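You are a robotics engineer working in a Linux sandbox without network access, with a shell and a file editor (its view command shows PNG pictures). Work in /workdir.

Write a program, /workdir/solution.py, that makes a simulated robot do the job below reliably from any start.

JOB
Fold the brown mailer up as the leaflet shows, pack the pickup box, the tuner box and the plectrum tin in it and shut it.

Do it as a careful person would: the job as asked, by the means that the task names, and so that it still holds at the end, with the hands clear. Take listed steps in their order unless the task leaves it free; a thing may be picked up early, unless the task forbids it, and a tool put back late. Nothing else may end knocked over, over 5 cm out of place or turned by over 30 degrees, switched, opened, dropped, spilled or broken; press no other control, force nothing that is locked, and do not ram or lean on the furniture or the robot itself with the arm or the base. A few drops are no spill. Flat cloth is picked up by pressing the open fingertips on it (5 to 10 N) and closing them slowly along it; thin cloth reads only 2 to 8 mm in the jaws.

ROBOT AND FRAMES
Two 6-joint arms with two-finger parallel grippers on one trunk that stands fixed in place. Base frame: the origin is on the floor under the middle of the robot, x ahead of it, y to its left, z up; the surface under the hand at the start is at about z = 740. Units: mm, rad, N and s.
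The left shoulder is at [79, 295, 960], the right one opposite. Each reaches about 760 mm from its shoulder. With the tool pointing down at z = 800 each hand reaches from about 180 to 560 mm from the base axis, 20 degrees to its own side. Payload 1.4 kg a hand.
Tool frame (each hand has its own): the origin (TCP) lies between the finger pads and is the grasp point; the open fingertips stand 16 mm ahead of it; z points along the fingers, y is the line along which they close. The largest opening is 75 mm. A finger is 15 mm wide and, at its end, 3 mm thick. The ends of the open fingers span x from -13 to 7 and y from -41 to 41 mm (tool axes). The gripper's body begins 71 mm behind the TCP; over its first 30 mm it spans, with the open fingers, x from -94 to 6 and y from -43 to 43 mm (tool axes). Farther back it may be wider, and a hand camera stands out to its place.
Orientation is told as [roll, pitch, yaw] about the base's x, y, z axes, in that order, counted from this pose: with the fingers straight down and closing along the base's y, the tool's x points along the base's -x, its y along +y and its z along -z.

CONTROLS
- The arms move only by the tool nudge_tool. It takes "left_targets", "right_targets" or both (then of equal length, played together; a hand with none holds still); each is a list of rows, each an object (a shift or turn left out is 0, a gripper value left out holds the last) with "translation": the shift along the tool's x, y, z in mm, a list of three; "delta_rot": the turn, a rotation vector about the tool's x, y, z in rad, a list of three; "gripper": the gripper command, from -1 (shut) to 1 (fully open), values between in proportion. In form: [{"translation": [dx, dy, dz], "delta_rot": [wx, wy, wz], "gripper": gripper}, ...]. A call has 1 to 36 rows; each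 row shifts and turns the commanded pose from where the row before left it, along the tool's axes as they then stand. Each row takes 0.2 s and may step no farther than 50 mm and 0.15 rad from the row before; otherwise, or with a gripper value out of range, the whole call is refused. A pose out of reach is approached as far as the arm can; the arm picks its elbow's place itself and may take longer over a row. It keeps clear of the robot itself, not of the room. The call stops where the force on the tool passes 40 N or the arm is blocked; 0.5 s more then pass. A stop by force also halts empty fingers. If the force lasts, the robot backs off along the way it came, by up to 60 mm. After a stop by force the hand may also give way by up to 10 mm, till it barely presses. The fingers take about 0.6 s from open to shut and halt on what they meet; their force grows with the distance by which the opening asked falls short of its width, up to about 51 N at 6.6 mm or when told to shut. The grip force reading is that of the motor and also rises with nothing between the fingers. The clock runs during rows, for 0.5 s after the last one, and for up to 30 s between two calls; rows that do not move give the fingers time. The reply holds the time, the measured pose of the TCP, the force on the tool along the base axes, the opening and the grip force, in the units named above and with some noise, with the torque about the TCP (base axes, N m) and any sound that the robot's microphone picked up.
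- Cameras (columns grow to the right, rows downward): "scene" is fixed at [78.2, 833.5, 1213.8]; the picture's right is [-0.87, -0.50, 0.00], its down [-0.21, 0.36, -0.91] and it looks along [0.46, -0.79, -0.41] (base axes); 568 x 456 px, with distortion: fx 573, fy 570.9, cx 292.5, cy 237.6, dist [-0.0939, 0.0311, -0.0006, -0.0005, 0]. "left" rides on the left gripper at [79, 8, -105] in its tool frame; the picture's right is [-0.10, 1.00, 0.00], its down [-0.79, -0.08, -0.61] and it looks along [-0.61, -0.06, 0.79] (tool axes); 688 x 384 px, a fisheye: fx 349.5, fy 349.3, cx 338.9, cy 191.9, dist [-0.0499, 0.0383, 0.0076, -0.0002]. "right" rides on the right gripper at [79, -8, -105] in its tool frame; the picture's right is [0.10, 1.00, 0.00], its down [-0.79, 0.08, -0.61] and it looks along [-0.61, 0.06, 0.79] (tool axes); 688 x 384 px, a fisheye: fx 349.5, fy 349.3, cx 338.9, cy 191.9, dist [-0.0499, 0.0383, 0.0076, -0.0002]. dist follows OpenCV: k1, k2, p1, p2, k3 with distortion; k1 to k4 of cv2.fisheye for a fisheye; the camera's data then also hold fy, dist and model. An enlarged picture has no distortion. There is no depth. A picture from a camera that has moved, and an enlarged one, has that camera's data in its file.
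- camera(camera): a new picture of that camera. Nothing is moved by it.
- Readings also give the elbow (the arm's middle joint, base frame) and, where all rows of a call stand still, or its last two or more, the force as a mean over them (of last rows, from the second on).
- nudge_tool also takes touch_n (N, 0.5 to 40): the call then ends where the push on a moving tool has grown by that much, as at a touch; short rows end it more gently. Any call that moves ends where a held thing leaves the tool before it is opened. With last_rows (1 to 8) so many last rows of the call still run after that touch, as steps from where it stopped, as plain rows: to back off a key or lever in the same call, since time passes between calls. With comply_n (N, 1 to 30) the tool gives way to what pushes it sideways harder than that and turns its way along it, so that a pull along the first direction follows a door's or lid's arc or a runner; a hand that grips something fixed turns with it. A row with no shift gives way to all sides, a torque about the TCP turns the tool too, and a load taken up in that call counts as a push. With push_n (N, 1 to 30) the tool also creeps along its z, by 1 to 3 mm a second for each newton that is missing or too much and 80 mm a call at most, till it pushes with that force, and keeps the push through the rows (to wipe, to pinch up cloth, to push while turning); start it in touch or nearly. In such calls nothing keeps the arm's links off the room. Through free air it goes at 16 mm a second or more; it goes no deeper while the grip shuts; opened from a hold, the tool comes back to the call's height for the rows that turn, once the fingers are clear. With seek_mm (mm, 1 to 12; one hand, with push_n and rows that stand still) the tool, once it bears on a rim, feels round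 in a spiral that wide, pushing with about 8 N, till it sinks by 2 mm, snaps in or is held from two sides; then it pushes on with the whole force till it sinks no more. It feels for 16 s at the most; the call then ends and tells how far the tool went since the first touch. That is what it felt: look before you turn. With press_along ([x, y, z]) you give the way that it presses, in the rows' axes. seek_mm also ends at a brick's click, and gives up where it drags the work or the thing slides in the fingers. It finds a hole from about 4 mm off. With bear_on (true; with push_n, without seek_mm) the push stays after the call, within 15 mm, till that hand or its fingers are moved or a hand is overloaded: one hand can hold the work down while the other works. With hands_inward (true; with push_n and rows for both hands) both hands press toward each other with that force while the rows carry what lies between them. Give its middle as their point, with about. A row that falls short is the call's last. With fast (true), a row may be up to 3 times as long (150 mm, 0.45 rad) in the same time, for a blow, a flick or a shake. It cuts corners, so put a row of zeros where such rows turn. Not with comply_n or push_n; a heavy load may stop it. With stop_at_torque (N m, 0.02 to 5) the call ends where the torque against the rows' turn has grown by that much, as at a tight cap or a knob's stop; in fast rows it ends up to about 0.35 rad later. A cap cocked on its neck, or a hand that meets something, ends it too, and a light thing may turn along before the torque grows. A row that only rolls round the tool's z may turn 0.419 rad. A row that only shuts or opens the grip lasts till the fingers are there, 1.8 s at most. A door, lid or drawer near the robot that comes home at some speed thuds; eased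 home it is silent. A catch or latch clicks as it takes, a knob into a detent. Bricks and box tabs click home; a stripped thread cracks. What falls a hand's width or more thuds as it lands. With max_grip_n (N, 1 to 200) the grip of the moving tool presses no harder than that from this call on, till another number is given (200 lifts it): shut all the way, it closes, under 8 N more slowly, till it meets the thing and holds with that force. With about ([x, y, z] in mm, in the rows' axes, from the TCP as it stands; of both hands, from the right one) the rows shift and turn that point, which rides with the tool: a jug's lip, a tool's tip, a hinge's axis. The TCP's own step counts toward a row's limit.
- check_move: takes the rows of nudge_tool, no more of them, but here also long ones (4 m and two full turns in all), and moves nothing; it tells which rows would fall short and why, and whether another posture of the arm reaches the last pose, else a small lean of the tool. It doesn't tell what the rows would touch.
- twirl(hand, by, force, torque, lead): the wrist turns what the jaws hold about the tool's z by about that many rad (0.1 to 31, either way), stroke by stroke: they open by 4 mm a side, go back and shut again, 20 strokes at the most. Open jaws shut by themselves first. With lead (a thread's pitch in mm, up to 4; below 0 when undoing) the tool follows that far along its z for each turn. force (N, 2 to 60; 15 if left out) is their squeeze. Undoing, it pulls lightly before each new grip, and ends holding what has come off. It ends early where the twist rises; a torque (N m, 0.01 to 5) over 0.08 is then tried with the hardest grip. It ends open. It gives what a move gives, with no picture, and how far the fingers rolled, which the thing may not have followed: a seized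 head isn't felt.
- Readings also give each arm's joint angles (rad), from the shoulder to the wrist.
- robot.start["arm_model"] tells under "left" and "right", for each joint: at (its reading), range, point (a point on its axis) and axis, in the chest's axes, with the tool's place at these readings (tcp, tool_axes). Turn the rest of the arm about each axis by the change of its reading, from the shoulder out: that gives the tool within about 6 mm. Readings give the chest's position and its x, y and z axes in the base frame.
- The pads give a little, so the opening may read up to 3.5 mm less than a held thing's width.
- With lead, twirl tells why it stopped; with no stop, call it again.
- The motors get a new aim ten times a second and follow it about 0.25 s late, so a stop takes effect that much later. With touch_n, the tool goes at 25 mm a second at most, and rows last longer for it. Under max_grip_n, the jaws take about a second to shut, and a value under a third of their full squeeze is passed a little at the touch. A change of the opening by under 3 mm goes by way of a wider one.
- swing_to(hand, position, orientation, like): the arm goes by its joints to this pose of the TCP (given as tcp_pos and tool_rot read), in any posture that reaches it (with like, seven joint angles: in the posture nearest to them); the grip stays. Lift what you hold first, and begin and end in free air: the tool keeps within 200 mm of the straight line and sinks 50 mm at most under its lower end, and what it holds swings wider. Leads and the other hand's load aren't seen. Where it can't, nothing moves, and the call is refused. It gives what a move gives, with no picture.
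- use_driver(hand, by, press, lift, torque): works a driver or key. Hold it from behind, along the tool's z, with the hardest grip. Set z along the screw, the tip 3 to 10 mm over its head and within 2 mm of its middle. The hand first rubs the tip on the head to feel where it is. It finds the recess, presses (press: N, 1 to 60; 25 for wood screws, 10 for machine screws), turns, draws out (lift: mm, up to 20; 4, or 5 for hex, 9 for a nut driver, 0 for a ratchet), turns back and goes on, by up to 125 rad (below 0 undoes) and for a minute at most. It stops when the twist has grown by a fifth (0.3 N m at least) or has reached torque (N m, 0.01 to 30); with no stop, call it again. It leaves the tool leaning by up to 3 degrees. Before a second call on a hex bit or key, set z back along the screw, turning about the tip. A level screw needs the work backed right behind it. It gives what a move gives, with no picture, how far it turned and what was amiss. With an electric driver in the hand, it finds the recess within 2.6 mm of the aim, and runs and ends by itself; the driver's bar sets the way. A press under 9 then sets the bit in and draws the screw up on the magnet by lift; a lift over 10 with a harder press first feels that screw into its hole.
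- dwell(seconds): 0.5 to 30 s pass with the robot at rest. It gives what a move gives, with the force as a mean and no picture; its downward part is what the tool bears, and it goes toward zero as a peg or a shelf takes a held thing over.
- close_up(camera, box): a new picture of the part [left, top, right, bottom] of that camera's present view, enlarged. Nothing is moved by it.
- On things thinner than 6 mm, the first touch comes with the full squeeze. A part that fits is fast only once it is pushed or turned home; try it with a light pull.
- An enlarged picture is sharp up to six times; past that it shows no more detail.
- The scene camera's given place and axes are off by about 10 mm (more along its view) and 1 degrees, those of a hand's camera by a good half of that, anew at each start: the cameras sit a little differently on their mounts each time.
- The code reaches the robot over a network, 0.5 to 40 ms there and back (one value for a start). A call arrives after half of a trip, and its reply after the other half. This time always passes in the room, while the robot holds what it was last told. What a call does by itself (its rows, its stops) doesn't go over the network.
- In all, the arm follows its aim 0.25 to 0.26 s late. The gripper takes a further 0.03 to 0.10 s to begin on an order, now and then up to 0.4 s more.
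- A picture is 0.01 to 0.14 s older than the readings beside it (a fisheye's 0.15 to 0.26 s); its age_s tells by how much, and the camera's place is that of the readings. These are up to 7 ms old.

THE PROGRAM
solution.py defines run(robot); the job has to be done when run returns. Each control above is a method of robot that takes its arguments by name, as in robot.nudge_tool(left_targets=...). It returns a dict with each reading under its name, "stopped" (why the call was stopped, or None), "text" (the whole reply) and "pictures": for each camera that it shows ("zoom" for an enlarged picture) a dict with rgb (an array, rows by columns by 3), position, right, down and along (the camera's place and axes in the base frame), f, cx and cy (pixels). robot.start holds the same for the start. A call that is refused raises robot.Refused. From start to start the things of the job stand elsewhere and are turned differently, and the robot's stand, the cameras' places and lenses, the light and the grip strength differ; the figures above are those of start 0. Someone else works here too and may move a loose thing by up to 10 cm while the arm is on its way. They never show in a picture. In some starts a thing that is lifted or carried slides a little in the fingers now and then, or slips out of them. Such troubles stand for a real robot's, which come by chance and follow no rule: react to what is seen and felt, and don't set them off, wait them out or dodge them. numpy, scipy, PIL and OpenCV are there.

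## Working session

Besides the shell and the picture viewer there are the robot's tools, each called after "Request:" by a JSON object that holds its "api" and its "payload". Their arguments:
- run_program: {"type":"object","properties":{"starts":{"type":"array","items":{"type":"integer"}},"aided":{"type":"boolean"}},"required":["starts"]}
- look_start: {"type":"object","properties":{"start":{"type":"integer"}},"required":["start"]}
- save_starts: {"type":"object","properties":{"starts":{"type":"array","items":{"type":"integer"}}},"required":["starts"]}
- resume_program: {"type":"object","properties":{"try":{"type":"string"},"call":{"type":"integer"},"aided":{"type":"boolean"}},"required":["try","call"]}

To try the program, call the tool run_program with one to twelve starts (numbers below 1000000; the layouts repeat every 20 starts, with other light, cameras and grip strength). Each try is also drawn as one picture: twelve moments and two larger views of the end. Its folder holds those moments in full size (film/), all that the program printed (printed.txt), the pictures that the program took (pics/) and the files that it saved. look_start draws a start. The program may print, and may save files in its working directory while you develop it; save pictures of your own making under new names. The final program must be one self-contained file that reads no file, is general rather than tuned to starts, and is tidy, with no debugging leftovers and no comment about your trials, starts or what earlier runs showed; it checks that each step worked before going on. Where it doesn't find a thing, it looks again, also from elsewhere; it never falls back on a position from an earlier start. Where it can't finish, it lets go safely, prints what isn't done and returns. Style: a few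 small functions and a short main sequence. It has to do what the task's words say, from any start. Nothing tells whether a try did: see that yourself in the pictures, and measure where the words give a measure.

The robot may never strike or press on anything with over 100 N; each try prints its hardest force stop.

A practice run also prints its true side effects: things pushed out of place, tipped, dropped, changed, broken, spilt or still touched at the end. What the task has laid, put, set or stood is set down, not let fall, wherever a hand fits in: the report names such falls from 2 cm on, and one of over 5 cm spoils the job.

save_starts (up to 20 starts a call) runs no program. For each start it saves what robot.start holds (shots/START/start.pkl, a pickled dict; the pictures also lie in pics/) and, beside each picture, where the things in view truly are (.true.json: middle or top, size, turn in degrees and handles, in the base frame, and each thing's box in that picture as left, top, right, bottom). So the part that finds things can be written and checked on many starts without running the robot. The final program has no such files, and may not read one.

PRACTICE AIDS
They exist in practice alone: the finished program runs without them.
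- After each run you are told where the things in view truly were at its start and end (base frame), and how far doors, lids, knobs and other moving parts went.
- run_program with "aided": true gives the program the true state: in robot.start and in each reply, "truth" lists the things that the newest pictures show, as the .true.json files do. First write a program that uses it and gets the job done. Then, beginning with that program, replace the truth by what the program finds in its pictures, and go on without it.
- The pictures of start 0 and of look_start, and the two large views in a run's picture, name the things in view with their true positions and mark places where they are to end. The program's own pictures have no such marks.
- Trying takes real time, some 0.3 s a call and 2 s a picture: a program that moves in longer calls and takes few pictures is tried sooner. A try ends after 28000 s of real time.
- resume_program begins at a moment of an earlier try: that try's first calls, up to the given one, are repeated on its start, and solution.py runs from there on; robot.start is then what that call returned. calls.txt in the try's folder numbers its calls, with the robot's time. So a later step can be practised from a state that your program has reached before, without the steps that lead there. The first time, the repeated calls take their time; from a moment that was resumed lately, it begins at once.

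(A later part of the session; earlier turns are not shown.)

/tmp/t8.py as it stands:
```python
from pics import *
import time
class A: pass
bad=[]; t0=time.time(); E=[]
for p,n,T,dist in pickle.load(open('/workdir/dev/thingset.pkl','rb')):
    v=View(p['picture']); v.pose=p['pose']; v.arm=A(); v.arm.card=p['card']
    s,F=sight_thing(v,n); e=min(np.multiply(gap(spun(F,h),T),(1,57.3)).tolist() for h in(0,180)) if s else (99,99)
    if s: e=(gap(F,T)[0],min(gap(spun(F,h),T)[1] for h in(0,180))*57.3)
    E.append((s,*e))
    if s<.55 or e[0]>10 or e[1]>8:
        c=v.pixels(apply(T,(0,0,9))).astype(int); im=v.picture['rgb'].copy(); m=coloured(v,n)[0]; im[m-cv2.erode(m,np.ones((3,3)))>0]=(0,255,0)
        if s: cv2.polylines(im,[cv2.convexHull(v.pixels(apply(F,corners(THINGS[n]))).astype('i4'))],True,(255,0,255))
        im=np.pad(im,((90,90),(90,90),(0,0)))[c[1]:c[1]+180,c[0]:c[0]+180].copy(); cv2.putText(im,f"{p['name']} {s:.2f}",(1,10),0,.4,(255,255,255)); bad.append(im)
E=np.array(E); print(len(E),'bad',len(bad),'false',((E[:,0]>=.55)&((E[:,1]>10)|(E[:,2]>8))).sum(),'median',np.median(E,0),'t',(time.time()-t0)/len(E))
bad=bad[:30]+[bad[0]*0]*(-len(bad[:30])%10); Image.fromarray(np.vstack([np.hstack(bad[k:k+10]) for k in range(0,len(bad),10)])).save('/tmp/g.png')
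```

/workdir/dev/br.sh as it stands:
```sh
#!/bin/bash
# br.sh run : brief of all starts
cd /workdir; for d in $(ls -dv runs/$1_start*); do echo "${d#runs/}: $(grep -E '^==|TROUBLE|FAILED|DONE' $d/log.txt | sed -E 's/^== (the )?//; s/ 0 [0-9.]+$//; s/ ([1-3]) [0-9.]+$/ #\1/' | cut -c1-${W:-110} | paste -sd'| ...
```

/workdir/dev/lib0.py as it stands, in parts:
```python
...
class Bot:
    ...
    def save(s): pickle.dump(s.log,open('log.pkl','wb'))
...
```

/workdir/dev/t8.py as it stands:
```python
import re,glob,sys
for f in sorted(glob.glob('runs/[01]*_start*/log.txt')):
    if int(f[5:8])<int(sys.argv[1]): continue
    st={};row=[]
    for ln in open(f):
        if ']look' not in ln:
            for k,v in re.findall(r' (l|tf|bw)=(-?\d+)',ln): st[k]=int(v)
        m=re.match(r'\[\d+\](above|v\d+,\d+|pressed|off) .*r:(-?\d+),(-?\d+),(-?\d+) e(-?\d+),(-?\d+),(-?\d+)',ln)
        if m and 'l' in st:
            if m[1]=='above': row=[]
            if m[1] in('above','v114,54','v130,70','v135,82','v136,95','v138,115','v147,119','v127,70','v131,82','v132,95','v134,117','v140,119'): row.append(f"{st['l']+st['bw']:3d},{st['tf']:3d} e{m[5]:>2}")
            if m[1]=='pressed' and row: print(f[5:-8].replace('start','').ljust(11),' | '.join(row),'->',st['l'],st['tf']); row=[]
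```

```bash
cd /workdir; python3 dev/t8.py 97; W=60 dev/br.sh 097 | sed -E 's/making room\|back wall\|front wall\|left ears\|right ears\|right side\|left side/../'; echo; sed -n '/== making room 0/,/== the back wall 0/p' runs/097_start270003/log.txt | sed -E 's/ l:[^r]*r:/ r:/' | cut -c1-170;  sed -n '/== packing the tuner box 0/,/== packing the tuner box 2/p' runs/097_start270003/log.txt | sed -E 's/ l:[^r]*r:/ r:/' | cut -c1-170
```

```text
097_110012  103, 45 e 1 | 115, 57 e 1 | 128, 71 e 1 | 134, 76 e-1 | 134, 90 e-3 | 138,115 e-2 | 142,115 e-2 | 150,115 e-2 -> 92 88
097_160019  101, 48 e 2 | 113, 62 e 2 | 127, 75 e 4 | 133, 79 e 2 | 133, 91 e 1 | 137,113 e 2 | 143,113 e 2 | 151,113 e 1 -> 92 88
097_210008   99, 47 e 2 | 112, 63 e 2 | 126, 76 e 2 | 132, 81 e-0 | 132, 93 e-0 | 132,115 e 2 | 141,115 e 2 | 153,110 e-1 -> 93 86
097_250018  103, 46 e 1 | 112, 61 e 5 | 128, 72 e 5 | 134, 77 e 2 | 134, 93 e 0 | 136,115 e-0 | 143,115 e-1 | 149,115 e-2 -> 92 88
097_298009  102, 48 e 2 | 113, 60 e 1 | 124, 76 e 3 | 131, 84 e 2 | 131, 94 e 2 | 133,115 e 1 | 139,115 e 1 | 147,115 e 0 -> 61 105
097_298009   95, 52 e 3 | 109, 71 e 0 | 121, 84 e 2 | 124, 94 e 5 | 124,104 e 8 | 127,115 e 6 | 141,115 e 4 | 148,115 e 2 -> 92 88
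097_341013   95, 48 e-0 | 107, 72 e 7 | 123, 78 e 7 | 129, 83 e 5 | 132, 96 e 6 | 134,115 e 7 | 141,115 e 7 | 148,115 e 6 -> 94 85
097_352015  102, 48 e 1 | 114, 62 e 2 | 127, 76 e 3 | 133, 81 e 0 | 133, 94 e 1 | 136,115 e 2 | 144,115 e 0 | 150,115 e-1 -> 92 88
097_363017  101, 48 e 3 | 112, 62 e 1 | 125, 77 e 1 | 130, 84 e 0 | 130, 96 e 1 | 134,115 e 1 | 139,115 e 1 | 150,115 e-0 -> 92 87
097_374002  102, 47 e 1 | 113, 60 e 1 | 126, 75 e 3 | 135, 77 e-2 | 135, 92 e-3 | 135,115 e-2 | 144,115 e-3 | 150,115 e-4 -> 92 87
097_40007   100, 45 e 2 | 113, 64 e 0 | 127, 75 e-1 | 132, 82 e-3 | 136, 91 e-2 | 138,114 e-0 | 142,114 e 0 | 151,114 e 1 -> 92 88
097_800014  102, 45 e-1 | 112, 62 e 3 | 125, 76 e 5 | 131, 81 e 4 | 131, 92 e 3 | 135,115 e 5 | 143,115 e 5 | 150,115 e 4 -> 83 96
097_start40007: ..|packing the pickup box|packing the tuner box|packing the plectrum tin|TROUBLE stopped in row 5 (right hand): the force on the tool|packing the plectrum tin #1|TROUBLE the mailer is no longer where it was|packing the plectrum tin #2|lid's wings|shutting the lid|pressing the lid home|DONE 1265.3
097_start110012: ..|packing the pickup box|packing the tuner box|packing the plectrum tin|lid's wings|shutting the lid|pressing the lid home|DONE 1052.0
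097_start160019: making room|back wall|front wall|left ears|left ears #1|right ears|right side|right side #1|right side #2|left side|packing the pickup box|packing the tuner box|packing the plectrum tin|lid's wings|shutting the lid|pressing the lid home|DONE 1303.5
097_start210008: making room|back wall|front wall|left ears|left ears #1|right ears|right side|left side|left side #1|packing the pickup box|packing the tuner box|packing the plectrum tin|lid's wings|shutting the lid|pressing the lid home|DONE 1193.9
097_start250018: ..|packing the pickup box|packing the tuner box|packing the plectrum tin|lid's wings|shutting the lid|pressing the lid home|DONE 1105.0
097_start270003: ..|packing the pickup box|packing the tuner box|TROUBLE the tuner box could not be taken up|packing the tuner box #1|TROUBLE the tuner box could not be taken up|packing the tuner box #2|TROUBLE the tuner box could not be taken up|packing the tuner box #3|TROUBLE the tuner box could not be taken up|FAILED it does not come out as it should 1194.9
097_start298009: ..|left side #1|packing the pickup box|packing the tuner box|packing the plectrum tin|lid's wings|shutting the lid|shutting the lid #1|pressing the lid home|DONE 1232.5
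097_start341013: ..|packing the pickup box|packing the tuner box|packing the plectrum tin|lid's wings|shutting the lid|TROUBLE the right hand cannot reach [ 346. -128.  898.]|shutting the lid #1|pressing the lid home|DONE 1162.5
097_start352015: making room|back wall|front wall|left ears|right ears|right side|right side #1|left side|packing the pickup box|packing the tuner box|packing the plectrum tin|lid's wings|shutting the lid|pressing the lid home|DONE 1163.2
097_start363017: ..|packing the pickup box|packing the tuner box|packing the plectrum tin|lid's wings|shutting the lid|pressing the lid home|DONE 1069.3
097_start374002: ..|packing the pickup box|packing the tuner box|packing the plectrum tin|lid's wings|shutting the lid|pressing the lid home|DONE 1058.8
097_start800014: ..|packing the pickup box|packing the tuner box|packing the plectrum tin|lid's wings|shutting the lid|pressing the lid home|DONE 1056.2

== making room 0 87.4
pick plectrum tin -1 0 0 12 -2.9
   sight plectrum tin 83.7 [ 387.1 -218.6   11. ] true [ 386.1 -216.5    8.9] z748.0 t0
   sight plectrum tin 83.7 [ 387.  -220.    10.2] true [ 386.1 -216.5    8.9] z748.0 t0
[83]grasped r:166,-193,4 e2,-1,-0 F-1,-0,1 w38 pt@393,-219,748,100,0
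[84]lifted r:164,-195,38 e1,-2,-4 F2,0,-2 w38 pt@391,-220,781,100,1
[85]aside r:266,-216,39 e2,-1,-3 F-1,0,1 w38 pt@477,-278,782,90,0
[86]set r:263,-216,5 e-1,-1,1 F-1,1,3 w38 pt@475,-277,749,90,1
[87] r:263,-216,5 e-1,-1,1 F0,1,-0 w48 pt@475,-277,748,90,0
[88]left r:257,-218,30 e-1,-0,-3 F-1,-0,0 w48 
   sight plectrum tin 87.2 [ 470.2 -278.8    0.1] true [ 468.  -276.7   -0.1] z748.0 t0
pick pickup box 1 0 0 12 -2.8
   sight pickup box 100.0 [513.  202.7  14.4] true [ 510.1  202.2 -166.1] z749.0 t0
   sight pickup box 100.0 [513.1 202.5  14.4] true [ 510.1  202.2 -166.1] z749.0 t0
[101]grasped r:117,-298,230 e2,-1,1 F0,0,-0 w75 pb@517,201,749,-76,0
[102]lifted r:117,-298,230 e2,-1,1 F-1,0,-0 w75 pb@515,202,779,-76,1
[103]aside r:117,-298,230 e2,-1,1 F-0,-0,-0 w75 pb@509,249,777,270,1
[104]set r:118,-298,230 e2,-1,1 F-0,0,-0 w75 pb@511,249,749,270,1
[105] r:118,-298,230 e2,-1,1 F1,0,-1 w75 pb@513,248,749,270,0
[106]left r:118,-298,230 e2,-1,1 F0,-0,-1 w75 
   sight pickup box 100.0 [509.4 249.8  -0.1] true [507.2 248.2 179.9] z749.0 t0
pick tuner box -1 0 0 12 -2.6
   sight tuner box 100.0 [ 360.2 -307.6   29.3] true [ 359.9 -303.4   28.9] z748.0 t0
   sight tuner box 100.0 [ 359.7 -306.1   29.3] true [ 359.9 -303.4   28.9] z748.0 t0
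[119]grasped r:170,-283,3 e-2,-0,-1 F-0,1,0 w45 tb@366,-303,748,119,0
[120]lifted r:167,-285,38 e-4,-2,-4 F0,0,-3 w45 tb@363,-303,783,119,1
[121]aside r:359,-197,41 e-2,0,-0 F-2,-1,-0 w45 tb@572,-296,785,90,1
[122]set r:361,-197,4 e-1,0,1 F3,-0,4 w45 tb@574,-297,749,89,0
[123] r:360,-195,4 e-1,2,1 F0,1,1 w55 tb@574,-297,748,89,0
[124]left r:354,-198,29 e-1,1,-4 F6,3,-0 w55 
   sight tuner box 100.0 [ 570.8 -299.7   -0.6] true [ 566.9 -296.9   -1.1] z748.0 t0
[133]look [301.2  18.7 -22.1] q30 l=3 | err [-3.2 -1.3 -0. ]
== the back wall 0 166.0
== packing the tuner box 0 840.8
pick tuner box -1 0 0 12 -2.9
   sight tuner box 100.0 [ 570.3 -300.5   -0.5] true [ 566.9 -296.9   -1.1] z748.0 t0
   sight tuner box 100.0 [ 570.3 -300.7   -0.3] true [ 566.9 -296.9   -1.1] z748.0 t0
[394]grasped r:198,-326,20 e5,-4,16 F-2,-0,3 w0 tb@576,-296,748,89,0
[395] r:-36,-270,117 e1,-2,-3 F3,1,-0 w68 tb@578,-307,748,90,0
pick tuner box -1 0 0 12 -2.9
   sight tuner box 100.0 [ 574.3 -310.4   -0.7] true [ 570.9 -306.9   -0.1] z748.0 t0
   sight tuner box 100.0 [ 574.5 -310.9   -0.8] true [ 570.9 -306.9   -0.1] z748.0 t0
[404]grasped r:199,-352,21 e2,-19,17 F-3,-4,6 w0 
pick tuner box -1 0 0 12 -2.9
   sight tuner box 100.0 [ 574.5 -310.9   -0.4] true [ 570.9 -306.9   -0.1] z748.0 t0
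   sight tuner box 100.0 [ 574.8 -310.8    0.1] true [ 570.9 -306.9   -0.1] z748.0 t0
[414]grasped r:197,-351,21 e-1,-18,17 F-2,-2,6 w0 tb@578,-307,748,91,0
pick tuner box -1 0 0 12 -2.9
   sight tuner box 100.0 [ 575.1 -310.5    0.2] true [ 570.9 -306.9    0.9] z748.0 t0
[422]grasped r:198,-351,21 e0,-19,17 F-2,-4,6 w0 tb@578,-307,748,90,0
pick tuner box -1 0 0 12 -2.9
   sight tuner box 100.0 [ 575.2 -311.    -0.5] true [ 570.9 -306.9   -0.1] z748.0 t0
[430]grasped r:199,-350,21 e1,-17,17 F-1,-2,6 w0 tb@579,-307,748,90,0
pick tuner box -1 0 0 12 -2.9
[436]grasped r:199,-351,21 e1,-18,17 F-1,-2,5 w0 
TROUBLE the tuner box could not be taken up
[441] r:-36,-270,116 e1,-2,-4 F1,1,-0 w68 
   FAR 5 left [ 300.1  297.6 1082.6] 33.5 [ 0.  -0.   1.5  1.5  1.6 -0. ]
   STOP None []
[450]look [382.5  26.   -2. ] q34 | err [-0.2 -0.5  0.1]
== packing the tuner box 1 929.3
pick tuner box -1 0 0 12 -2.9
   sight tuner box 100.0 [ 575.3 -310.5   -0.6] true [ 571.9 -306.9   -0.1] z748.0 t0
   sight tuner box 100.0 [ 575.4 -310.8   -0.5] true [ 571.9 -306.9   -0.1] z748.0 t0
[459]grasped r:201,-350,21 e0,-19,17 F-1,-2,6 w0 
pick tuner box -1 0 0 12 -2.9
   sight tuner box 100.0 [ 575.6 -310.6   -0.7] true [ 571.9 -306.9   -0.1] z748.0 t0
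   sight tuner box 100.0 [ 575.4 -309.3   -0.3] true [ 571.9 -306.9   -0.1] z748.0 t0
[469]grasped r:201,-350,21 e-0,-20,17 F-0,-3,6 w0 
pick tuner box -1 0 0 12 -2.9
   sight tuner box 100.0 [ 575.5 -311.    -0.7] true [ 571.9 -306.9   -0.1] z748.0 t0
   sight tuner box 100.0 [ 575.5 -311.1   -0.4] true [ 571.9 -306.9   -0.1] z748.0 t0
[479]grasped r:199,-350,21 e-2,-19,17 F-1,-3,7 w0 
pick tuner box -1 0 0 12 -2.9
   sight tuner box 100.0 [ 575.9 -310.8   -0.4] true [ 571.9 -306.9   -0.1] z748.0 t0
[487]grasped r:200,-348,21 e-1,-17,17 F-3,-2,5 w0 
pick tuner box -1 0 0 12 -2.9
   sight tuner box 100.0 [ 575.5 -311.1   -0.2] true [ 571.9 -306.9   -0.1] z748.0 t0
[495]grasped r:198,-349,21 e-3,-18,17 F-2,-2,5 w0 
pick tuner box -1 0 0 12 -2.9
[501]grasped r:198,-350,21 e-3,-19,17 F-2,-3,6 w0 
TROUBLE the tuner box could not be taken up
[506] r:-37,-267,118 e-2,0,-2 F1,-0,-0 w68 
   FAR 5 left [ 298.8  299.8 1082.2] 33.8 [ 0.  -0.   1.5  1.5  1.6 -0. ]
   STOP None []
[515]look [382.  26.  -2.] q34 | err [-0.7 -0.6  0.1]
== packing the tuner box 2 1018.3
```

```bash
cd /workdir && sed -n '/== packing the plectrum tin 0/,/== the lid.s wings/p' runs/097_start40007/log.txt | sed -E 's/ l:[^r]*r:/ r:/' | cut -c1-190; sed -n '/== shutting the lid 0/,/above/p' runs/097_start341013/log.txt | grep -E '^==|look|FAR|TROUBLE' | cut -c1-150
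```

```text
== packing the plectrum tin 0 829.2
pick plectrum tin -1 0 -18 32 13.5
   sight plectrum tin 85.2 [ 667.  -202.    71.1] true [ 657.8 -204.2 -109.5] z748.0 t0
   sight plectrum tin 42.4 [ 721.5 -161.   162.1] true [ 657.8 -204.2 -109.5] z748.0 t0
pick plectrum tin -1 3 0 32 2.1
   sight plectrum tin 96.3 [ 666.  -206.8   71. ] true [ 657.8 -204.2 -109.5] z748.0 t0
   sight plectrum tin 92.6 [ 668.6 -206.4   70. ] true [ 657.8 -204.2 -109.5] z748.0 t0
[398]grasped r:276,-221,6 e-3,0,1 F-3,-1,0 w58 pt@672,-206,748,-19,0
[399]lifted r:276,-222,41 e-3,-1,-2 F-6,-1,-1 w58 pt@669,-207,782,-19,1
[400]aside r:224,-228,41 e-5,-1,-3 F-1,0,-0 w58 pt@624,-210,784,46,1
[401]set r:224,-228,4 e-4,-0,-2 F1,-0,6 w58 pt@625,-212,748,46,0
[402] r:228,-227,6 e-0,-0,-0 F-0,-0,-1 w68 pt@629,-211,748,46,0
[403]left r:219,-237,32 e2,1,1 F2,-0,-1 w68 
   sight plectrum tin 92.5 [ 619.9 -209.   136.6] true [ 613.7 -210.8  -44.5] z748.0 t0
pick plectrum tin -1 2 0 22 -0.8
   sight plectrum tin 74.5 [ 637.  -216.   135.2] true [ 613.7 -210.8  -44.5] z748.0 t0
pick plectrum tin -1 2 0 32 0.7
[414] r:208,-200,74 e-6,-4,-7 F-7,-3,0 w61 bm@417,-2,742,15,0 pb@428,5,752,194,0 tb@430,2,770,195,0
[416]pic bm@418,-2,741,16,0 pb@429,5,752,195,0 tb@431,2,769,195,0
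   sight plectrum tin 0.0  true [ 613.7 -210.8  -44.5] z748.0 t0
pick plectrum tin -1 2 0 22 -0.8
   sight plectrum tin 96.1 [ 623.3 -213.7  136.4] true [ 613.7 -210.8  -44.5] z748.0 t0
[427] r:216,-216,40 e-5,-1,-7 F-6,-2,-1 w61 pb@430,5,752,195,0 tb@432,2,769,196,0
   sight plectrum tin 96.1 [ 627.9 -212.1  135.9] true [ 613.7 -210.8  -44.5] z748.0 t0
[430] r:244,-217,32 e0,0,0 F-8,-2,2 w61 bm@419,-2,741,16,0 pb@430,5,752,196,0 tb@432,3,769,196,0 pt@628,-213,748,49,0
   STOP stopped in row 5 (right hand): the force on the tool passed its limit at 40 N (the readings are from after the stop); the commanded pose is now the measured one ['stops so far: 1, th
TROUBLE stopped in row 5 (right hand): the force on the tool passed its limit at 40 N (the readings are from after the stop); the commanded pose is now the me
[433] r:221,-221,7 e-22,-4,-24 F-31,-6,-3 w61 pt@627,-213,748,49,0
[434] r:221,-221,7 e-22,-4,-24 F-30,-7,-2 w61 
   FAR 5 left [ 301.2  299.  1093.6] 35.9 [-0.  -0.   1.5  1.5  1.5 -0. ]
   STOP None ['stops so far: 1, the hardest at 40 N']
[435] r:216,-224,7 e0,0,0 F7,2,0 w72 
   STOP stopped in row 1 (right hand): the force on the tool passed its limit at 40 N (the readings are from after the stop); the commanded pose is now the measured one ['stops so far: 2, th
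[436] r:213,-216,33 e-1,-2,-3 F7,1,1 w75 bm@420,-1,741,17,0 pb@431,5,752,197,0 tb@433,3,769,197,0
   FAR 1 right [ 587.  -182.8  867.3] 2.0 [0.3 1.2 0.5 1.3 1.9 1. ]
[443]look [406.  -1.  17.] q19 q29 lw=14 | err [-1.  -1.6  0.5] lt:90 li:89
== packing the plectrum tin 1 924.0
[445]gripped r:-153,-122,168 e-1,1,-2 F1,1,1 w75 bm@418,-2,741,17,0 pb@429,4,752,197,0 tb@431,2,769,197,0 llw=2 l=0
[446]stood r:-153,-122,168 e-2,1,-2 F1,-1,1 w75 bm@419,-3,741,17,0 pb@430,4,752,196,0 tb@432,2,769,196,0
[449]look [406.   -1.   17.3] q30 lw=6 | err [ 0.6 -0.   0.8] lt:90 li:89
[450]dragged r:-135,-136,167 e-3,1,-3 F-1,-0,-0 w75 bm@396,18,742,-1,0 pb@409,21,752,179,0 tb@410,18,770,179,0
[453]look [382.   19.5   0. ] q31 lw=3 | err [-0.6 -0.6  1.5] lt:90 li:89
[454] r:-84,-170,171 e2,-1,1 F1,-0,-0 w75 bm@396,18,741,-1,0 tb@410,18,769,179,0 llw=10
[459]look [381.5  20.   -1. ] q32 lw=8 | err [-1.1 -0.1  0.5] lt:90 li:89
pick plectrum tin -1 2 0 32 0.7
[461] r:209,-195,81 e-6,-1,-0 F-5,-2,-1 w61 bm@414,10,742,11,0 pb@426,16,752,190,0 tb@428,13,769,191,0 l=-2
[463]pic bm@415,10,741,11,0 pb@426,16,752,191,0
   sight plectrum tin 58.5 [ 619.2 -215.9  139.5] true [ 611.7 -212.8  -41.5] z748.0 t0
[464] r:228,-214,50 e5,1,7 F-1,0,0 w61 bm@418,9,741,13,0 pb@429,15,752,193,0 tb@431,13,769,193,0 rlw=-3
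   sight plectrum tin 96.2 [ 618.9 -216.4  139.2] true [ 611.7 -212.8  -41.5] z748.0 t0
[467] r:244,-230,6 e4,2,1 F4,1,-1 w61 rlw=-1
[468]grasped r:243,-231,5 e2,1,0 F-2,-0,1 w38 pt@629,-213,748,49,0
[469]lifted r:242,-231,33 e1,0,-10 F2,1,-1 w38 pt@627,-213,774,49,1
[471]over r:4,0,88 e3,-0,-5 F-1,-2,0 w38 pt@397,17,830,179,20
[474]look [404.5  10.   13. ] q19 q31 | err [-0.2 -0.8  0.5] lt:90 li:89
TROUBLE the mailer is no longer where it was
[475]pic trouble pt@397,18,830,179,20
[476] r:-126,-227,120 e-3,1,1 F-1,-1,-0 w38 pt@347,-239,864,90,32
[477]aside r:157,-272,44 e-2,1,1 F-2,1,-0 w38 pt@628,-218,787,90,1
[478]set r:158,-271,4 e-1,1,-1 F2,-1,4 w38 pt@629,-218,748,90,1
[479] r:159,-272,6 e0,1,1 F0,0,0 w48 pt@629,-218,748,90,0
[480]left r:142,-271,27 e-1,-2,-4 F-3,1,-0 w48 
   sight plectrum tin 88.7 [ 620.4 -216.5    0.8] true [ 613.7 -217.8   -0.5] z748.0 t0
[497]look [404.5   9.5  13.3] q30 | err [-0.3 -1.3  0.8] lt:90 li:89
== packing the plectrum tin 2 1021.4
[499]gripped r:-121,-146,169 e1,-0,-1 F1,0,-0 w74 bm@418,9,742,13,0 llw=3 l=0
[500]stood r:-121,-146,169 e1,-0,-1 F1,0,0 w74 bm@418,9,741,13,0
[503]look [404.5  10.   13.3] q31 | err [-0.2 -0.8  0.8] lt:90 li:89
[504]dragged r:-123,-146,171 e-1,0,1 F0,-0,0 w74 bm@395,19,742,0,1 pb@408,22,753,179,1 tb@409,19,770,179,1
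[507]look [379.5  21.5   0. ] q31 | err [-2.1  0.4  0.5] lt:90 li:89
[508] r:-82,-171,170 e1,0,0 F1,-1,-0 w74 bm@395,19,741,0,0 pb@408,22,752,179,0 tb@409,19,769,179,0 llw=10
[513]look [380.5  21.   -0.7] q32 l=2 | err [-1.1 -0.1 -0.2] lt:90 li:89
pick plectrum tin -1 2 0 22 -1.5
   sight plectrum tin 86.3 [ 620.4 -218.9    0.6] true [ 613.7 -217.8   -0.5] z748.0 t0
   sight plectrum tin 88.2 [ 620.7 -218.5    0.4] true [ 613.7 -217.8   -0.5] z748.0 t0
[522]grasped r:240,-238,4 e-1,-1,-0 F-1,1,-0 w38 pt@629,-219,748,90,0
[523]lifted r:237,-239,32 e-3,-2,-10 F-2,0,-2 w38 pt@626,-219,775,90,1
[525]over r:-2,-5,88 e-3,-2,-3 F-1,-1,0 w38 pt@389,18,832,179,19
[528]look [381.   19.   -0.7] q29 lw=4 | err [-0.6 -2.1 -0.2] lt:90 li:89
[529]in r:12,-2,60 e1,1,1 F-2,-1,-1 w38 pt@403,20,804,179,16
[530]set r:13,-2,45 e-1,0,1 F-3,-2,4 w38 pt@405,19,790,180,12
[531] r:15,-2,45 e1,1,1 F-1,-1,-0 w48 pt@404,19,786,179,0
[532]left r:10,-14,70 e2,0,-2 F1,2,-1 w48 
   packed plectrum tin 80.4 [11.1  4.8 90.6] true [390.6  21.   88.5] z786.0 t0
[542]look [380.5  21.   -0.7] q32 lw=8 rw=-4 | err [-1.1 -0.1 -0.2] lt:90 li:89
== the lid's wings 0 1087.0
== shutting the lid 0 1029.5
[484]look [379.  -69.5  -3.3] q31 | err [-3.2 -0.8 -1.3] lt:93
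   FAR 1 right [ 449.7 -229.5  982.4] 2.9 [-0.2  0.6  1.3  1.5  0.5 -1.7]
   FAR 1 right [ 427.6 -132.9  909.9] 8.7 [ 0.2  0.4  2.7 -1.5  0.7 -1.6]
   FAR 2 right [ 346.  -128.2  898. ] 38.6 [ 0.3  0.3  3.  -1.5  0.8 -1.5]
TROUBLE the right hand cannot reach [ 346. -128.  898.]
   FAR 2 right [ 348.6 -156.5  919.8] 5.9 [ 0.1  0.   3.  -1.2  0.6 -1.5]
   FAR 2 right [ 341.7 -174.3  935.2] 2.5 [-0.  -0.2  3.  -0.9  0.5 -1.6]
[505]look [376. -71.  -4.] q28 l=17 f=35 rw=99 | err [-2.1 -2.2 -0.9] l:7 f:46
== shutting the lid 1 1070.6
[511]look [376.  -75.5  -4. ] q28 rw=106 | err [-2.2 -1.7 -0.9] l:7 f:45 lt:94
   FAR 1 right [ 423.9 -139.5  909.9] 9.3 [ 0.2  0.4  2.8 -1.5  0.7 -1.6]
   FAR 2 right [ 342.3 -133.8  898. ] 24.8 [ 0.2  0.2  3.  -1.5  0.8 -1.5]
   FAR 1 right [ 354.7 -134.7  907.4] 8.3 [ 0.2  0.2  3.  -1.5  0.8 -1.4]
[525]look [375.  -76.5  -4.7] q29 l=9 f=45 | err [-2.2 -1.7 -0.6] lt:94
```

```bash
cd /workdir && for r in 088 094 095 096; do W=25 dev/br.sh $r | grep -oE '(ears|side|wall) #[0-9]' | sort | uniq -c | paste -sd' '; done; f() { sed -n "/== $2/,/== $3/p" runs/097_start$1/log.txt | sed -E 's/(pb|tb|pt)@[^ ]* ?//g' | grep -v -E '^\[[0-9]+\] l|FAR' | cut -c1-175; }; f 352015 'the right side 0' 'the right side 1' | tail -22;  f 298009 'the left side 0' 'the left side 1' | tail -14; f 210008 'the left side 0' 'the left side 1' | tail -14
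```

```text
      1 ears #1       1 wall #1
      2 ears #1       4 side #1       1 side #2       1 side #3
      1 side #1       1 side #2       1 side #3
      1 ears #1       3 side #1       2 side #2       2 side #3       1 wall #1
[261]half l:-55,42,43 e1,2,-1 F-1,0,21 w2 r:23,-73,62 e-3,-2,-2 F-0,1,3 w73 bm@379,50,741,1,0 rwt=77 riw=19 rbe=90
   half [90.3 77.4 19.1] tab 12.3 62.8 N 0.7 w 73.1 walls 89.1 84.9
[262]rolled l:-55,42,43 e1,2,-1 F-2,0,22 w2 r:30,-75,32 e4,-1,8 F-2,-2,3 w29 bm@379,50,741,2,0 riw=60 rwt=97 rfe=92
   rolled [89.9 96.6 59.8] tab 53.4 5.5 N 1.5 w 29.1 walls 89.0 85.4
[263]down l:-55,42,43 e1,2,-1 F-0,1,22 w2 r:32,-77,30 e4,-0,8 F-1,0,2 w26 riw=63
   down [90.4 97.2 63.1] tab 57.8 3.5 N 1.1 w 25.8 walls 89.0 85.6
[264]low l:-54,42,43 e1,2,-1 F-1,0,22 w2 r:33,-84,30 e5,0,6 F-1,-4,3 w10 bm@380,51,741,2,0 riw=110 rwt=68
   low [ 90.4  68.5 110.2] tab 79.9 3.0 N 9.5 w 10.1 walls 88.9 85.6
   [265] left the tool
[266]body l:-55,43,43 e1,3,-1 F-1,0,22 w2 r:26,-84,22 e-2,-0,-2 F-0,-1,15 w9 bm@381,51,741,2,0 rwt=70 rfe=90
   body [ 90.3  70.3 109.8] tab 81.5 2.8 N 27.6 w 8.7 walls 88.6 85.4
[267]push l:-54,43,43 e1,3,-1 F-1,-0,21 w2 r:28,-85,22 e-0,-0,-2 F-7,-5,27 w10 
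   pushed [ 90.4  69.1 109.6] tab 79.9 3.0 N 7.2 w 10.2 walls 88.5 85.3
[268]body l:-54,43,43 e1,3,-1 F0,1,23 w2 r:28,-85,22 e-0,-0,-2 F-6,-4,27 w10 
   body [ 90.4  69.  109.6] tab 79.8 3.0 N 6.6 w 10.2 walls 88.5 85.3
[269]push l:-54,43,43 e1,3,-1 F-1,1,22 w2 r:28,-86,19 e-1,-2,-5 F-9,-6,33 w10 bm@381,52,741,2,0
   pushed [ 90.4  69.1 109.6] tab 79.9 3.0 N 6.9 w 10.2 walls 88.5 85.3
   open [ 90.4  69.7 109. ] tab 79.9 2.9 N 2.1 w 13.8 walls 88.5 85.3
[271]off l:-54,43,43 e1,3,-1 F-1,-1,22 w2 r:11,-92,91 e-4,-7,-34 F2,2,-0 w30 bm@382,52,742,2,0
   off [ 89.8  69.6 108.9] tab 79.6 3.0 N 0.1 w 29.6 walls 88.6 85.3
[280]look [384.5  55.5   2.3] q37 lw=32 ro=87 rt=88 ri=88 | err [-0.5  0.4  0. ] rt:70 ri:109
== the right side 1 649.9
   low [ 90.   69.2 109.1] tab 79.4 3.0 N 4.5 w 10.3 walls 89.5 90.5
[326]body l:27,83,26 e-1,-1,2 F1,-1,6 w10 r:-57,-44,40 e-5,-5,-4 F0,1,21 w2 
   body [ 89.9  69.4 109. ] tab 79.5 3.0 N 4.6 w 10.2 walls 89.5 90.5
[327]push l:28,83,22 e-0,-1,-2 F-7,3,27 w10 r:-56,-44,40 e-4,-4,-4 F0,0,21 w2 bm@383,66,741,0,0
   pushed [ 89.9  69.7 108.9] tab 79.8 3.0 N 4.5 w 10.2 walls 89.4 90.5
[328]body l:28,83,22 e-0,-2,-2 F-6,2,26 w10 r:-56,-44,40 e-4,-4,-4 F-1,0,21 w2 
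   body [ 89.9  69.7 109. ] tab 79.9 3.0 N 4.4 w 10.2 walls 89.4 90.5
[329]push l:28,84,19 e-0,-0,-6 F-10,3,33 w10 r:-56,-44,40 e-4,-4,-4 F-0,-1,21 w2 bm@383,66,741,-1,0
   pushed [ 90.1  69.6 109.1] tab 79.9 2.9 N 4.0 w 10.5 walls 89.3 90.5
   open [ 90.3  69.8 108.8] tab 79.7 2.9 N 1.3 w 13.8 walls 89.3 90.4
[331]off l:9,88,102 e-6,4,-23 F-0,-0,-1 w30 r:-56,-44,40 e-4,-4,-4 F-1,-0,21 w2 bm@383,66,742,-1,0
   off [ 89.9  69.6 108.9] tab 79.6 3.0 N 0.0 w 29.8 walls 89.4 90.4
[340]look [380.5  67.   -0.3] q33 lo=86 lt=88 li=88 | err [ 0.2 -1.4 -0.7] lt:70 li:109
== the left side 1 769.3
   low [ 90.5  55.1 124.2] tab 81.4 4.5 N 45.8 w 8.2 walls 89.5 88.8
[320]body l:27,87,23 e-1,2,-1 F-1,2,13 w9 r:-60,-44,38 e-4,-6,-6 F0,-1,20 w3 liw=119 lwt=61
   body [ 90.4  60.6 119. ] tab 81.4 3.9 N 13.5 w 9.0 walls 89.5 88.8
[321]push l:29,87,23 e1,2,-1 F-7,3,27 w11 r:-60,-44,38 e-4,-6,-6 F0,-0,20 w3 bm@388,59,742,-6,0 liw=108 lwt=69
   pushed [ 90.4  69.2 108.2] tab 78.3 3.0 N 15.5 w 10.8 walls 89.5 88.9
[322]body l:29,87,23 e1,2,-1 F-6,3,27 w10 r:-60,-44,38 e-4,-6,-6 F0,-1,20 w3 
   body [ 90.4  69.2 108.4] tab 78.6 3.0 N 14.4 w 10.4 walls 89.5 88.9
[323]push l:28,87,20 e0,3,-4 F-10,3,36 w10 r:-59,-44,37 e-4,-6,-6 F1,-1,20 w3 bm@388,59,741,-6,0
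   pushed [ 90.3  69.3 108.6] tab 78.9 3.0 N 13.5 w 10.4 walls 89.5 88.9
   open [ 90.2  69.9 108. ] tab 78.9 2.9 N 1.6 w 14.0 walls 89.4 88.9
[325]off l:7,88,100 e-8,3,-25 F-0,1,0 w30 r:-60,-44,38 e-4,-6,-6 F-0,-0,20 w3 bm@388,59,742,-6,0 liw=74 lwt=39 lfe=89 low=52
   off [51.7 39.4 74.4] tab 63.2 79.1 N 0.1 w 29.7 walls 89.9 88.9
[334]look [398.   59.5  -6.3] q30 lo=89 lt=88 li=88 | err [ 1.9 -0.9 -0.5] lo:51 lt:39 li:74
== the left side 1 798.8
```

```bash
cd /workdir && sed -n '/^def fold_side/,/^def /p' src/e_fold.py; sed -n "/== shutting the lid 0/,/== shutting the lid 1/p" runs/097_start298009/log.txt | sed -E 's/(pb|tb)@[^ ]* ?//g; s/ l:[^r]*r:/ r:/' | tail -14 | cut -c1-150; ls runs/097_start270003/*.png; ls runs/097_start270003/pics | grep right.png | paste -sd' '
```

```text
def fold_side(rig, side, box, angles):
    """Raise a side against the ears and roll its inner wall over them. A side that is already curled is taken between open fingers."""
    outer, inner = Crease((-26, side * 88, 1.5), (0, side, 0)), Crease((0, side * 85, 71), (0, 0, 1), (0, -side, 0))
    rise, curl = angles[NAME[side] + ' outer'], angles[NAME[side] + ' top'] + angles[NAME[side] + ' inner']
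    if rise + curl < 30:
        pinch_panel(rig, side, box, -26, 135, 94, 60)
        carry(rig, side, [outer.turned(box, angle) for angle in (15, 30, 45)], step=20, tag='carried')
        rig.go(side, 30, backed(rig[side].goal, 45), step=15, tag='released')
    opening, under = (74, outer.at(np.clip(rise - 8, 7, 15), 62)) if curl > 60 else (0, outer.at(15, 100))
    hand = Hand(rig, side, box, leaning(side, 45), (0, side * opening / 2, 16))
    hand.go((*hand.at(outer.at(45, 185)), opening), hand.at(outer.at(15, 160)), hand.at(under), step=25, tag='under')
    hand.go(*[hand.at(outer.at(angle, 60, behind=4), outer.force(angle, force), leaning(side, inward, ahead))
              for angle, force, inward, ahead in ((40, 1.5, 45, 10), (60, 1.5, 45, 20), (75, 2, 40, 28), (90, 3, 40, 28))], step=12, tag='s90')

    def at(angle, reach, opening, force, inward=0, onward=1):
        hand.R = leaning(side, inward, 33 + 13 * onward)
        hand.point = vec(-2, -side * opening / 2, 16)
        return *hand.at(inner.at(angle, reach, behind=5) + (30 * onward - 3, 0, 0), inner.force(angle, force)), opening

    if curl > 60:
        stages = ((90, 47, 48, 2, 18), (110, 49, 48, 2, 16), (130, 51, 42, 2, 7))
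    else:
        stages = ((0, 48, 0, 1.5, 35, 0), (30, 48, 30, 1.5, 24, .5), (60, 48, 70, 2, 18), (90, 48, 74, 2, 18), (110, 48, 66, 2, 16), (130, 48, 50, 2, 7))
    hand.go(*[at(*stage) for stage in stages[:-2]], step=10, tag='half'); ang(rig, side, 'half')
    hand.go(*[at(*stage) for stage in stages[-2:]], at(148, 51, 37, 1), at(157, 52, 29, 0), step=10, tag='rolled'); ang(rig, side, 'rolled')
    lock_side(rig, side, box)


def lock_side(rig, side, box):
[517]v131,82 r:-21,0,124 e2,1,3 F2,1,3 w64 tf=84 l=40
[518]v132,95 r:-18,-1,117 e2,0,4 F0,0,3 w60 tf=94
[519]v132,108 r:-13,0,111 e1,1,3 F-1,1,4 w55 tf=108 l=42
[520]v134,117 r:-8,1,108 e1,1,5 F-4,-1,3 w55 tf=115
[521]v140,119 r:-12,1,100 e1,2,5 F-3,0,6 w53 l=48
[522]v147,119 r:-15,1,92 e0,2,6 F-2,1,6 w53 l=56
[523]v155,119 r:-17,1,86 e-1,2,9 F-2,0,5 w53 l=61
[524]off flap r:-24,3,85 e-1,3,5 F2,-0,4 w67 tf=105
[525]pressed r:-14,4,82 e21,3,11 F0,-2,6 w74 fw=88
[526]off r:-36,-1,167 e1,-1,-2 F-3,-3,-1 w74 bm@397,51,741,-1,0 tf=65 l=34 fw=85
[527] r:-36,-1,168 e1,-1,-1 F0,0,0 w74 bm@397,50,741,-1,0 pt@411,50,786,-1,0
[529] r:-36,-1,168 e1,-0,-1 F-1,-1,-1 w74 rwt=88
[535]look [395.5  51.   -0.7] q30 f=84 l=37 f=62 rw=99 | err [ 1.1 -1.4  0. ]
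== shutting the lid 1 1138.1
runs/097_start270003/film.png
runs/097_start270003/s438_trouble.png
runs/097_start270003/s503_trouble.png
runs/097_start270003/s568_trouble.png
runs/097_start270003/s633_trouble.png
runs/097_start270003/s646_end.png
000_right.png 009_right.png 041_right.png 044_right.png 048_right.png 051_right.png 055_right.png 058_right.png 062_right.png 070_right.png 076_right.png 082_right.png 087_right.png 092_right.png 096_right.png 108_right.png 135_right.png 138_right.png 150_right.png 157_right.png 164_right.png 218_right.png 225_right.png 241_right.png 248_right.png 262_right.png 288_right.png 295_right.png 314_right.png 320_right.png 328_right.png 360_right.png 405_right.png 419_right.png 434_right.png 438_right.png 441_right.png 448_right.png 451_right.png 458_right.png 462_right.png 469_right.png 477_right.png 501_right.png 505_right.png 508_right.png 515_right.png 518_right.png 525_right.png 528_right.png 536_right.png 544_right.png 567_right.png 572_right.png 575_right.png 582_right.png 585_right.png 592_right.png 595_right.png 602_right.png 610_right.png 634_right.png 638_right.png 641_right.png 648_right.png 651_right.png 659_right.png 662_right.png 669_right.png 677_right.png 701_right.png
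```

```bash
cd /workdir && python3 - <<E
from PIL import Image
d='runs/097_start270003/'
ims=[Image.open(d+p).convert('RGB') for p in ('pics/438_right.png','pics/441_right.png')]
W=Image.new('RGB',(1376,384))
W.paste(ims[0],(0,0));W.paste(ims[1],(688,0))
W.save('/tmp/a.png')
E
sed -n '/^def lock_side/,/^def /p' src/e_fold.py; for f in runs/09[567]*/log.txt; do echo -n "${f:6:2}_${f:14:6} "; awk '/^== the (right|left) side 0/{on=1;printf " |"} /^== the (right|left) side [123]/{on=0;printf " RETRY"} /^== pack/{on=0} on&&/^   (rolled|down|low) \[/{n=split($0,a,"tab "); split(a[2],b," "); printf " %s,%s", int(b[1]), b[2]}' $f; echo; done
```

```text
def lock_side(rig, side, box):
    """Squeeze the double wall shut with the fingertips, low down, and press its top with the palm till the tab clicks."""
    hand, arm, clicks = Hand(rig, side, box, leaning(side, 0, 46)), rig[side], rig.clicks
    low = hand.at((28, side * 84.5, 24))[0]
    for lift in (0, 3, 6):
        hand.go((*hand.at((28, side * 77, 21), lift * DOWN), 27), step=6, tag='down'); ang(rig, side, 'down')
        hand.go((low, -lift * DOWN, 9.3), step=2, rest=2, tag='low'); ang(rig, side, 'low')
        if arm.width < 13:
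            break
    if arm.width > 22:
        raise Failed('the double wall is not between the fingers')
    for force in (25, 30):
        with suppress(Failed):
            arm.contact = PALM
            hand.go((low, 12 * DOWN, 9.3), step=4, tag='body'); ang(rig, side, 'body')
            hand.go((), rest=12, push_n=force, press_along=(-arm.pose[2, :3]).tolist(), tag='push')
        ang(rig, side, 'pushed')
        if rig.clicks > clicks:
            break
    hand.go((FREE, 13), step=10); ang(rig, side, 'open')
    arm.contact = TIP
    hand.go((*hand.at((25, side * 84.5, 60)), 30), hand.at((15, side * 84.5, 125)), step=15, free=True, tag='off'); ang(rig, side, 'off')


def flatten_wing(rig, side, box, angles):
95_110012  | 55,13.7 59,11.4 80,4.2 | 55,14.3 59,11.7 80,4.3
95_120013  | 56,13.2 59,11.8 66,7.4 58,9.8 79,4.3 | 57,13.0 57,12.6 80,4.2
95_130015  | 55,4.3 56,3.9 81,2.9 | 57,12.4 61,10.4 81,3.9
95_140017  | 52,7.3 53,7.0 81,2.6 | 56,13.4 59,11.6 79,4.6
95_150018  | 57,12.8 58,11.9 79,4.6 | 56,13.0 59,11.4 79,4.5
95_160019  | 57,12.4 57,12.4 81,4.1 | 56,13.3 60,11.2 80,4.4
95_170009  | 56,13.5 59,11.3 80,4.3 | 57,12.8 60,11.3 80,4.1
95_180003  | 59,11.6 59,11.4 80,4.1 | 55,4.8 56,4.3 81,2.3
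95_190006  | 52,6.3 57,4.1 81,3.0 | 55,6.1 59,3.7 80,3.0
95_200010  | 56,13.2 58,11.8 80,4.1 | 58,12.3 59,11.8 79,4.3
95_210008  | 56,13.3 57,12.6 79,4.3 | 58,12.5 59,11.8 80,4.2
95_220016  | RETRY RETRY RETRY
96_210008  | 58,12.4 60,11.1 79,4.3 | 56,13.1 59,11.6 77,5.0
96_230015  | 52,6.6 59,3.4 77,3.1 RETRY | 58,11.8 59,11.3 81,4.0
96_240017  | 58,12.3 59,11.4 79,4.3 | 53,5.7 54,4.9 81,2.9
96_250018  | 55,14.2 58,12.2 79,4.4 | 52,6.2 57,4.2 81,2.7
96_260009  | 57,12.9 57,12.3 81,4.2 | 56,13.3 60,11.2 78,4.7
96_270003  | 54,5.7 58,3.5 81,2.3 | 57,4.1 58,3.7 81,2.7
96_280010  | 56,13.5 58,12.3 80,4.2 | 58,12.1 59,11.7 79,4.3
96_290016  | RETRY RETRY RETRY
96_300000  | RETRY RETRY RETRY
96_320012  | 56,13.0 60,10.9 79,4.3 | 55,4.9 56,4.6 81,2.7
96_330014  | 56,13.6 60,11.2 78,4.6 | 51,6.9 55,5.3 81,2.8
96_40007/  | 56,13.2 59,11.6 79,4.3 | 61,3.3 57,4.8 81,2.7
97_110012  | 55,5.4 56,5.2 81,2.5 | 57,13.0 57,12.6 79,4.5
97_160019  | 55,4.8 56,4.4 81,3.0 RETRY RETRY | 56,13.5 59,11.8 80,4.2
97_210008  | 50,7.4 58,3.9 75,3.3 61,4.7 81,2.5 | 57,13.1 58,12.5 81,4.5 RETRY
97_250018  | 57,12.9 58,12.1 79,4.4 | 56,4.3 57,4.0 81,2.8
97_270003  | 57,12.8 60,11.2 79,4.3 | 55,13.9 59,11.6 79,4.5
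97_298009  | 54,14.5 58,12.3 78,4.7 | 54,5.4 55,4.5 79,3.0 RETRY
97_341013  | 56,12.8 59,11.3 81,4.3 | 56,13.7 57,12.7 79,4.3
97_352015  | 53,5.5 57,3.5 79,3.0 RETRY | 57,12.7 59,11.6 78,4.6
97_363017  | 55,14.3 58,11.9 80,4.2 | 59,11.7 59,11.6 78,4.6
97_374002  | 47,8.5 56,4.1 79,3.0 | 55,5.8 58,4.4 81,2.6
97_40007/  | 56,13.5 59,11.7 79,4.3 | 57,12.6 58,11.8 80,4.1
97_800014  | 55,13.9 58,12.3 80,4.1 | 56,13.1 59,11.7 79,4.4
```

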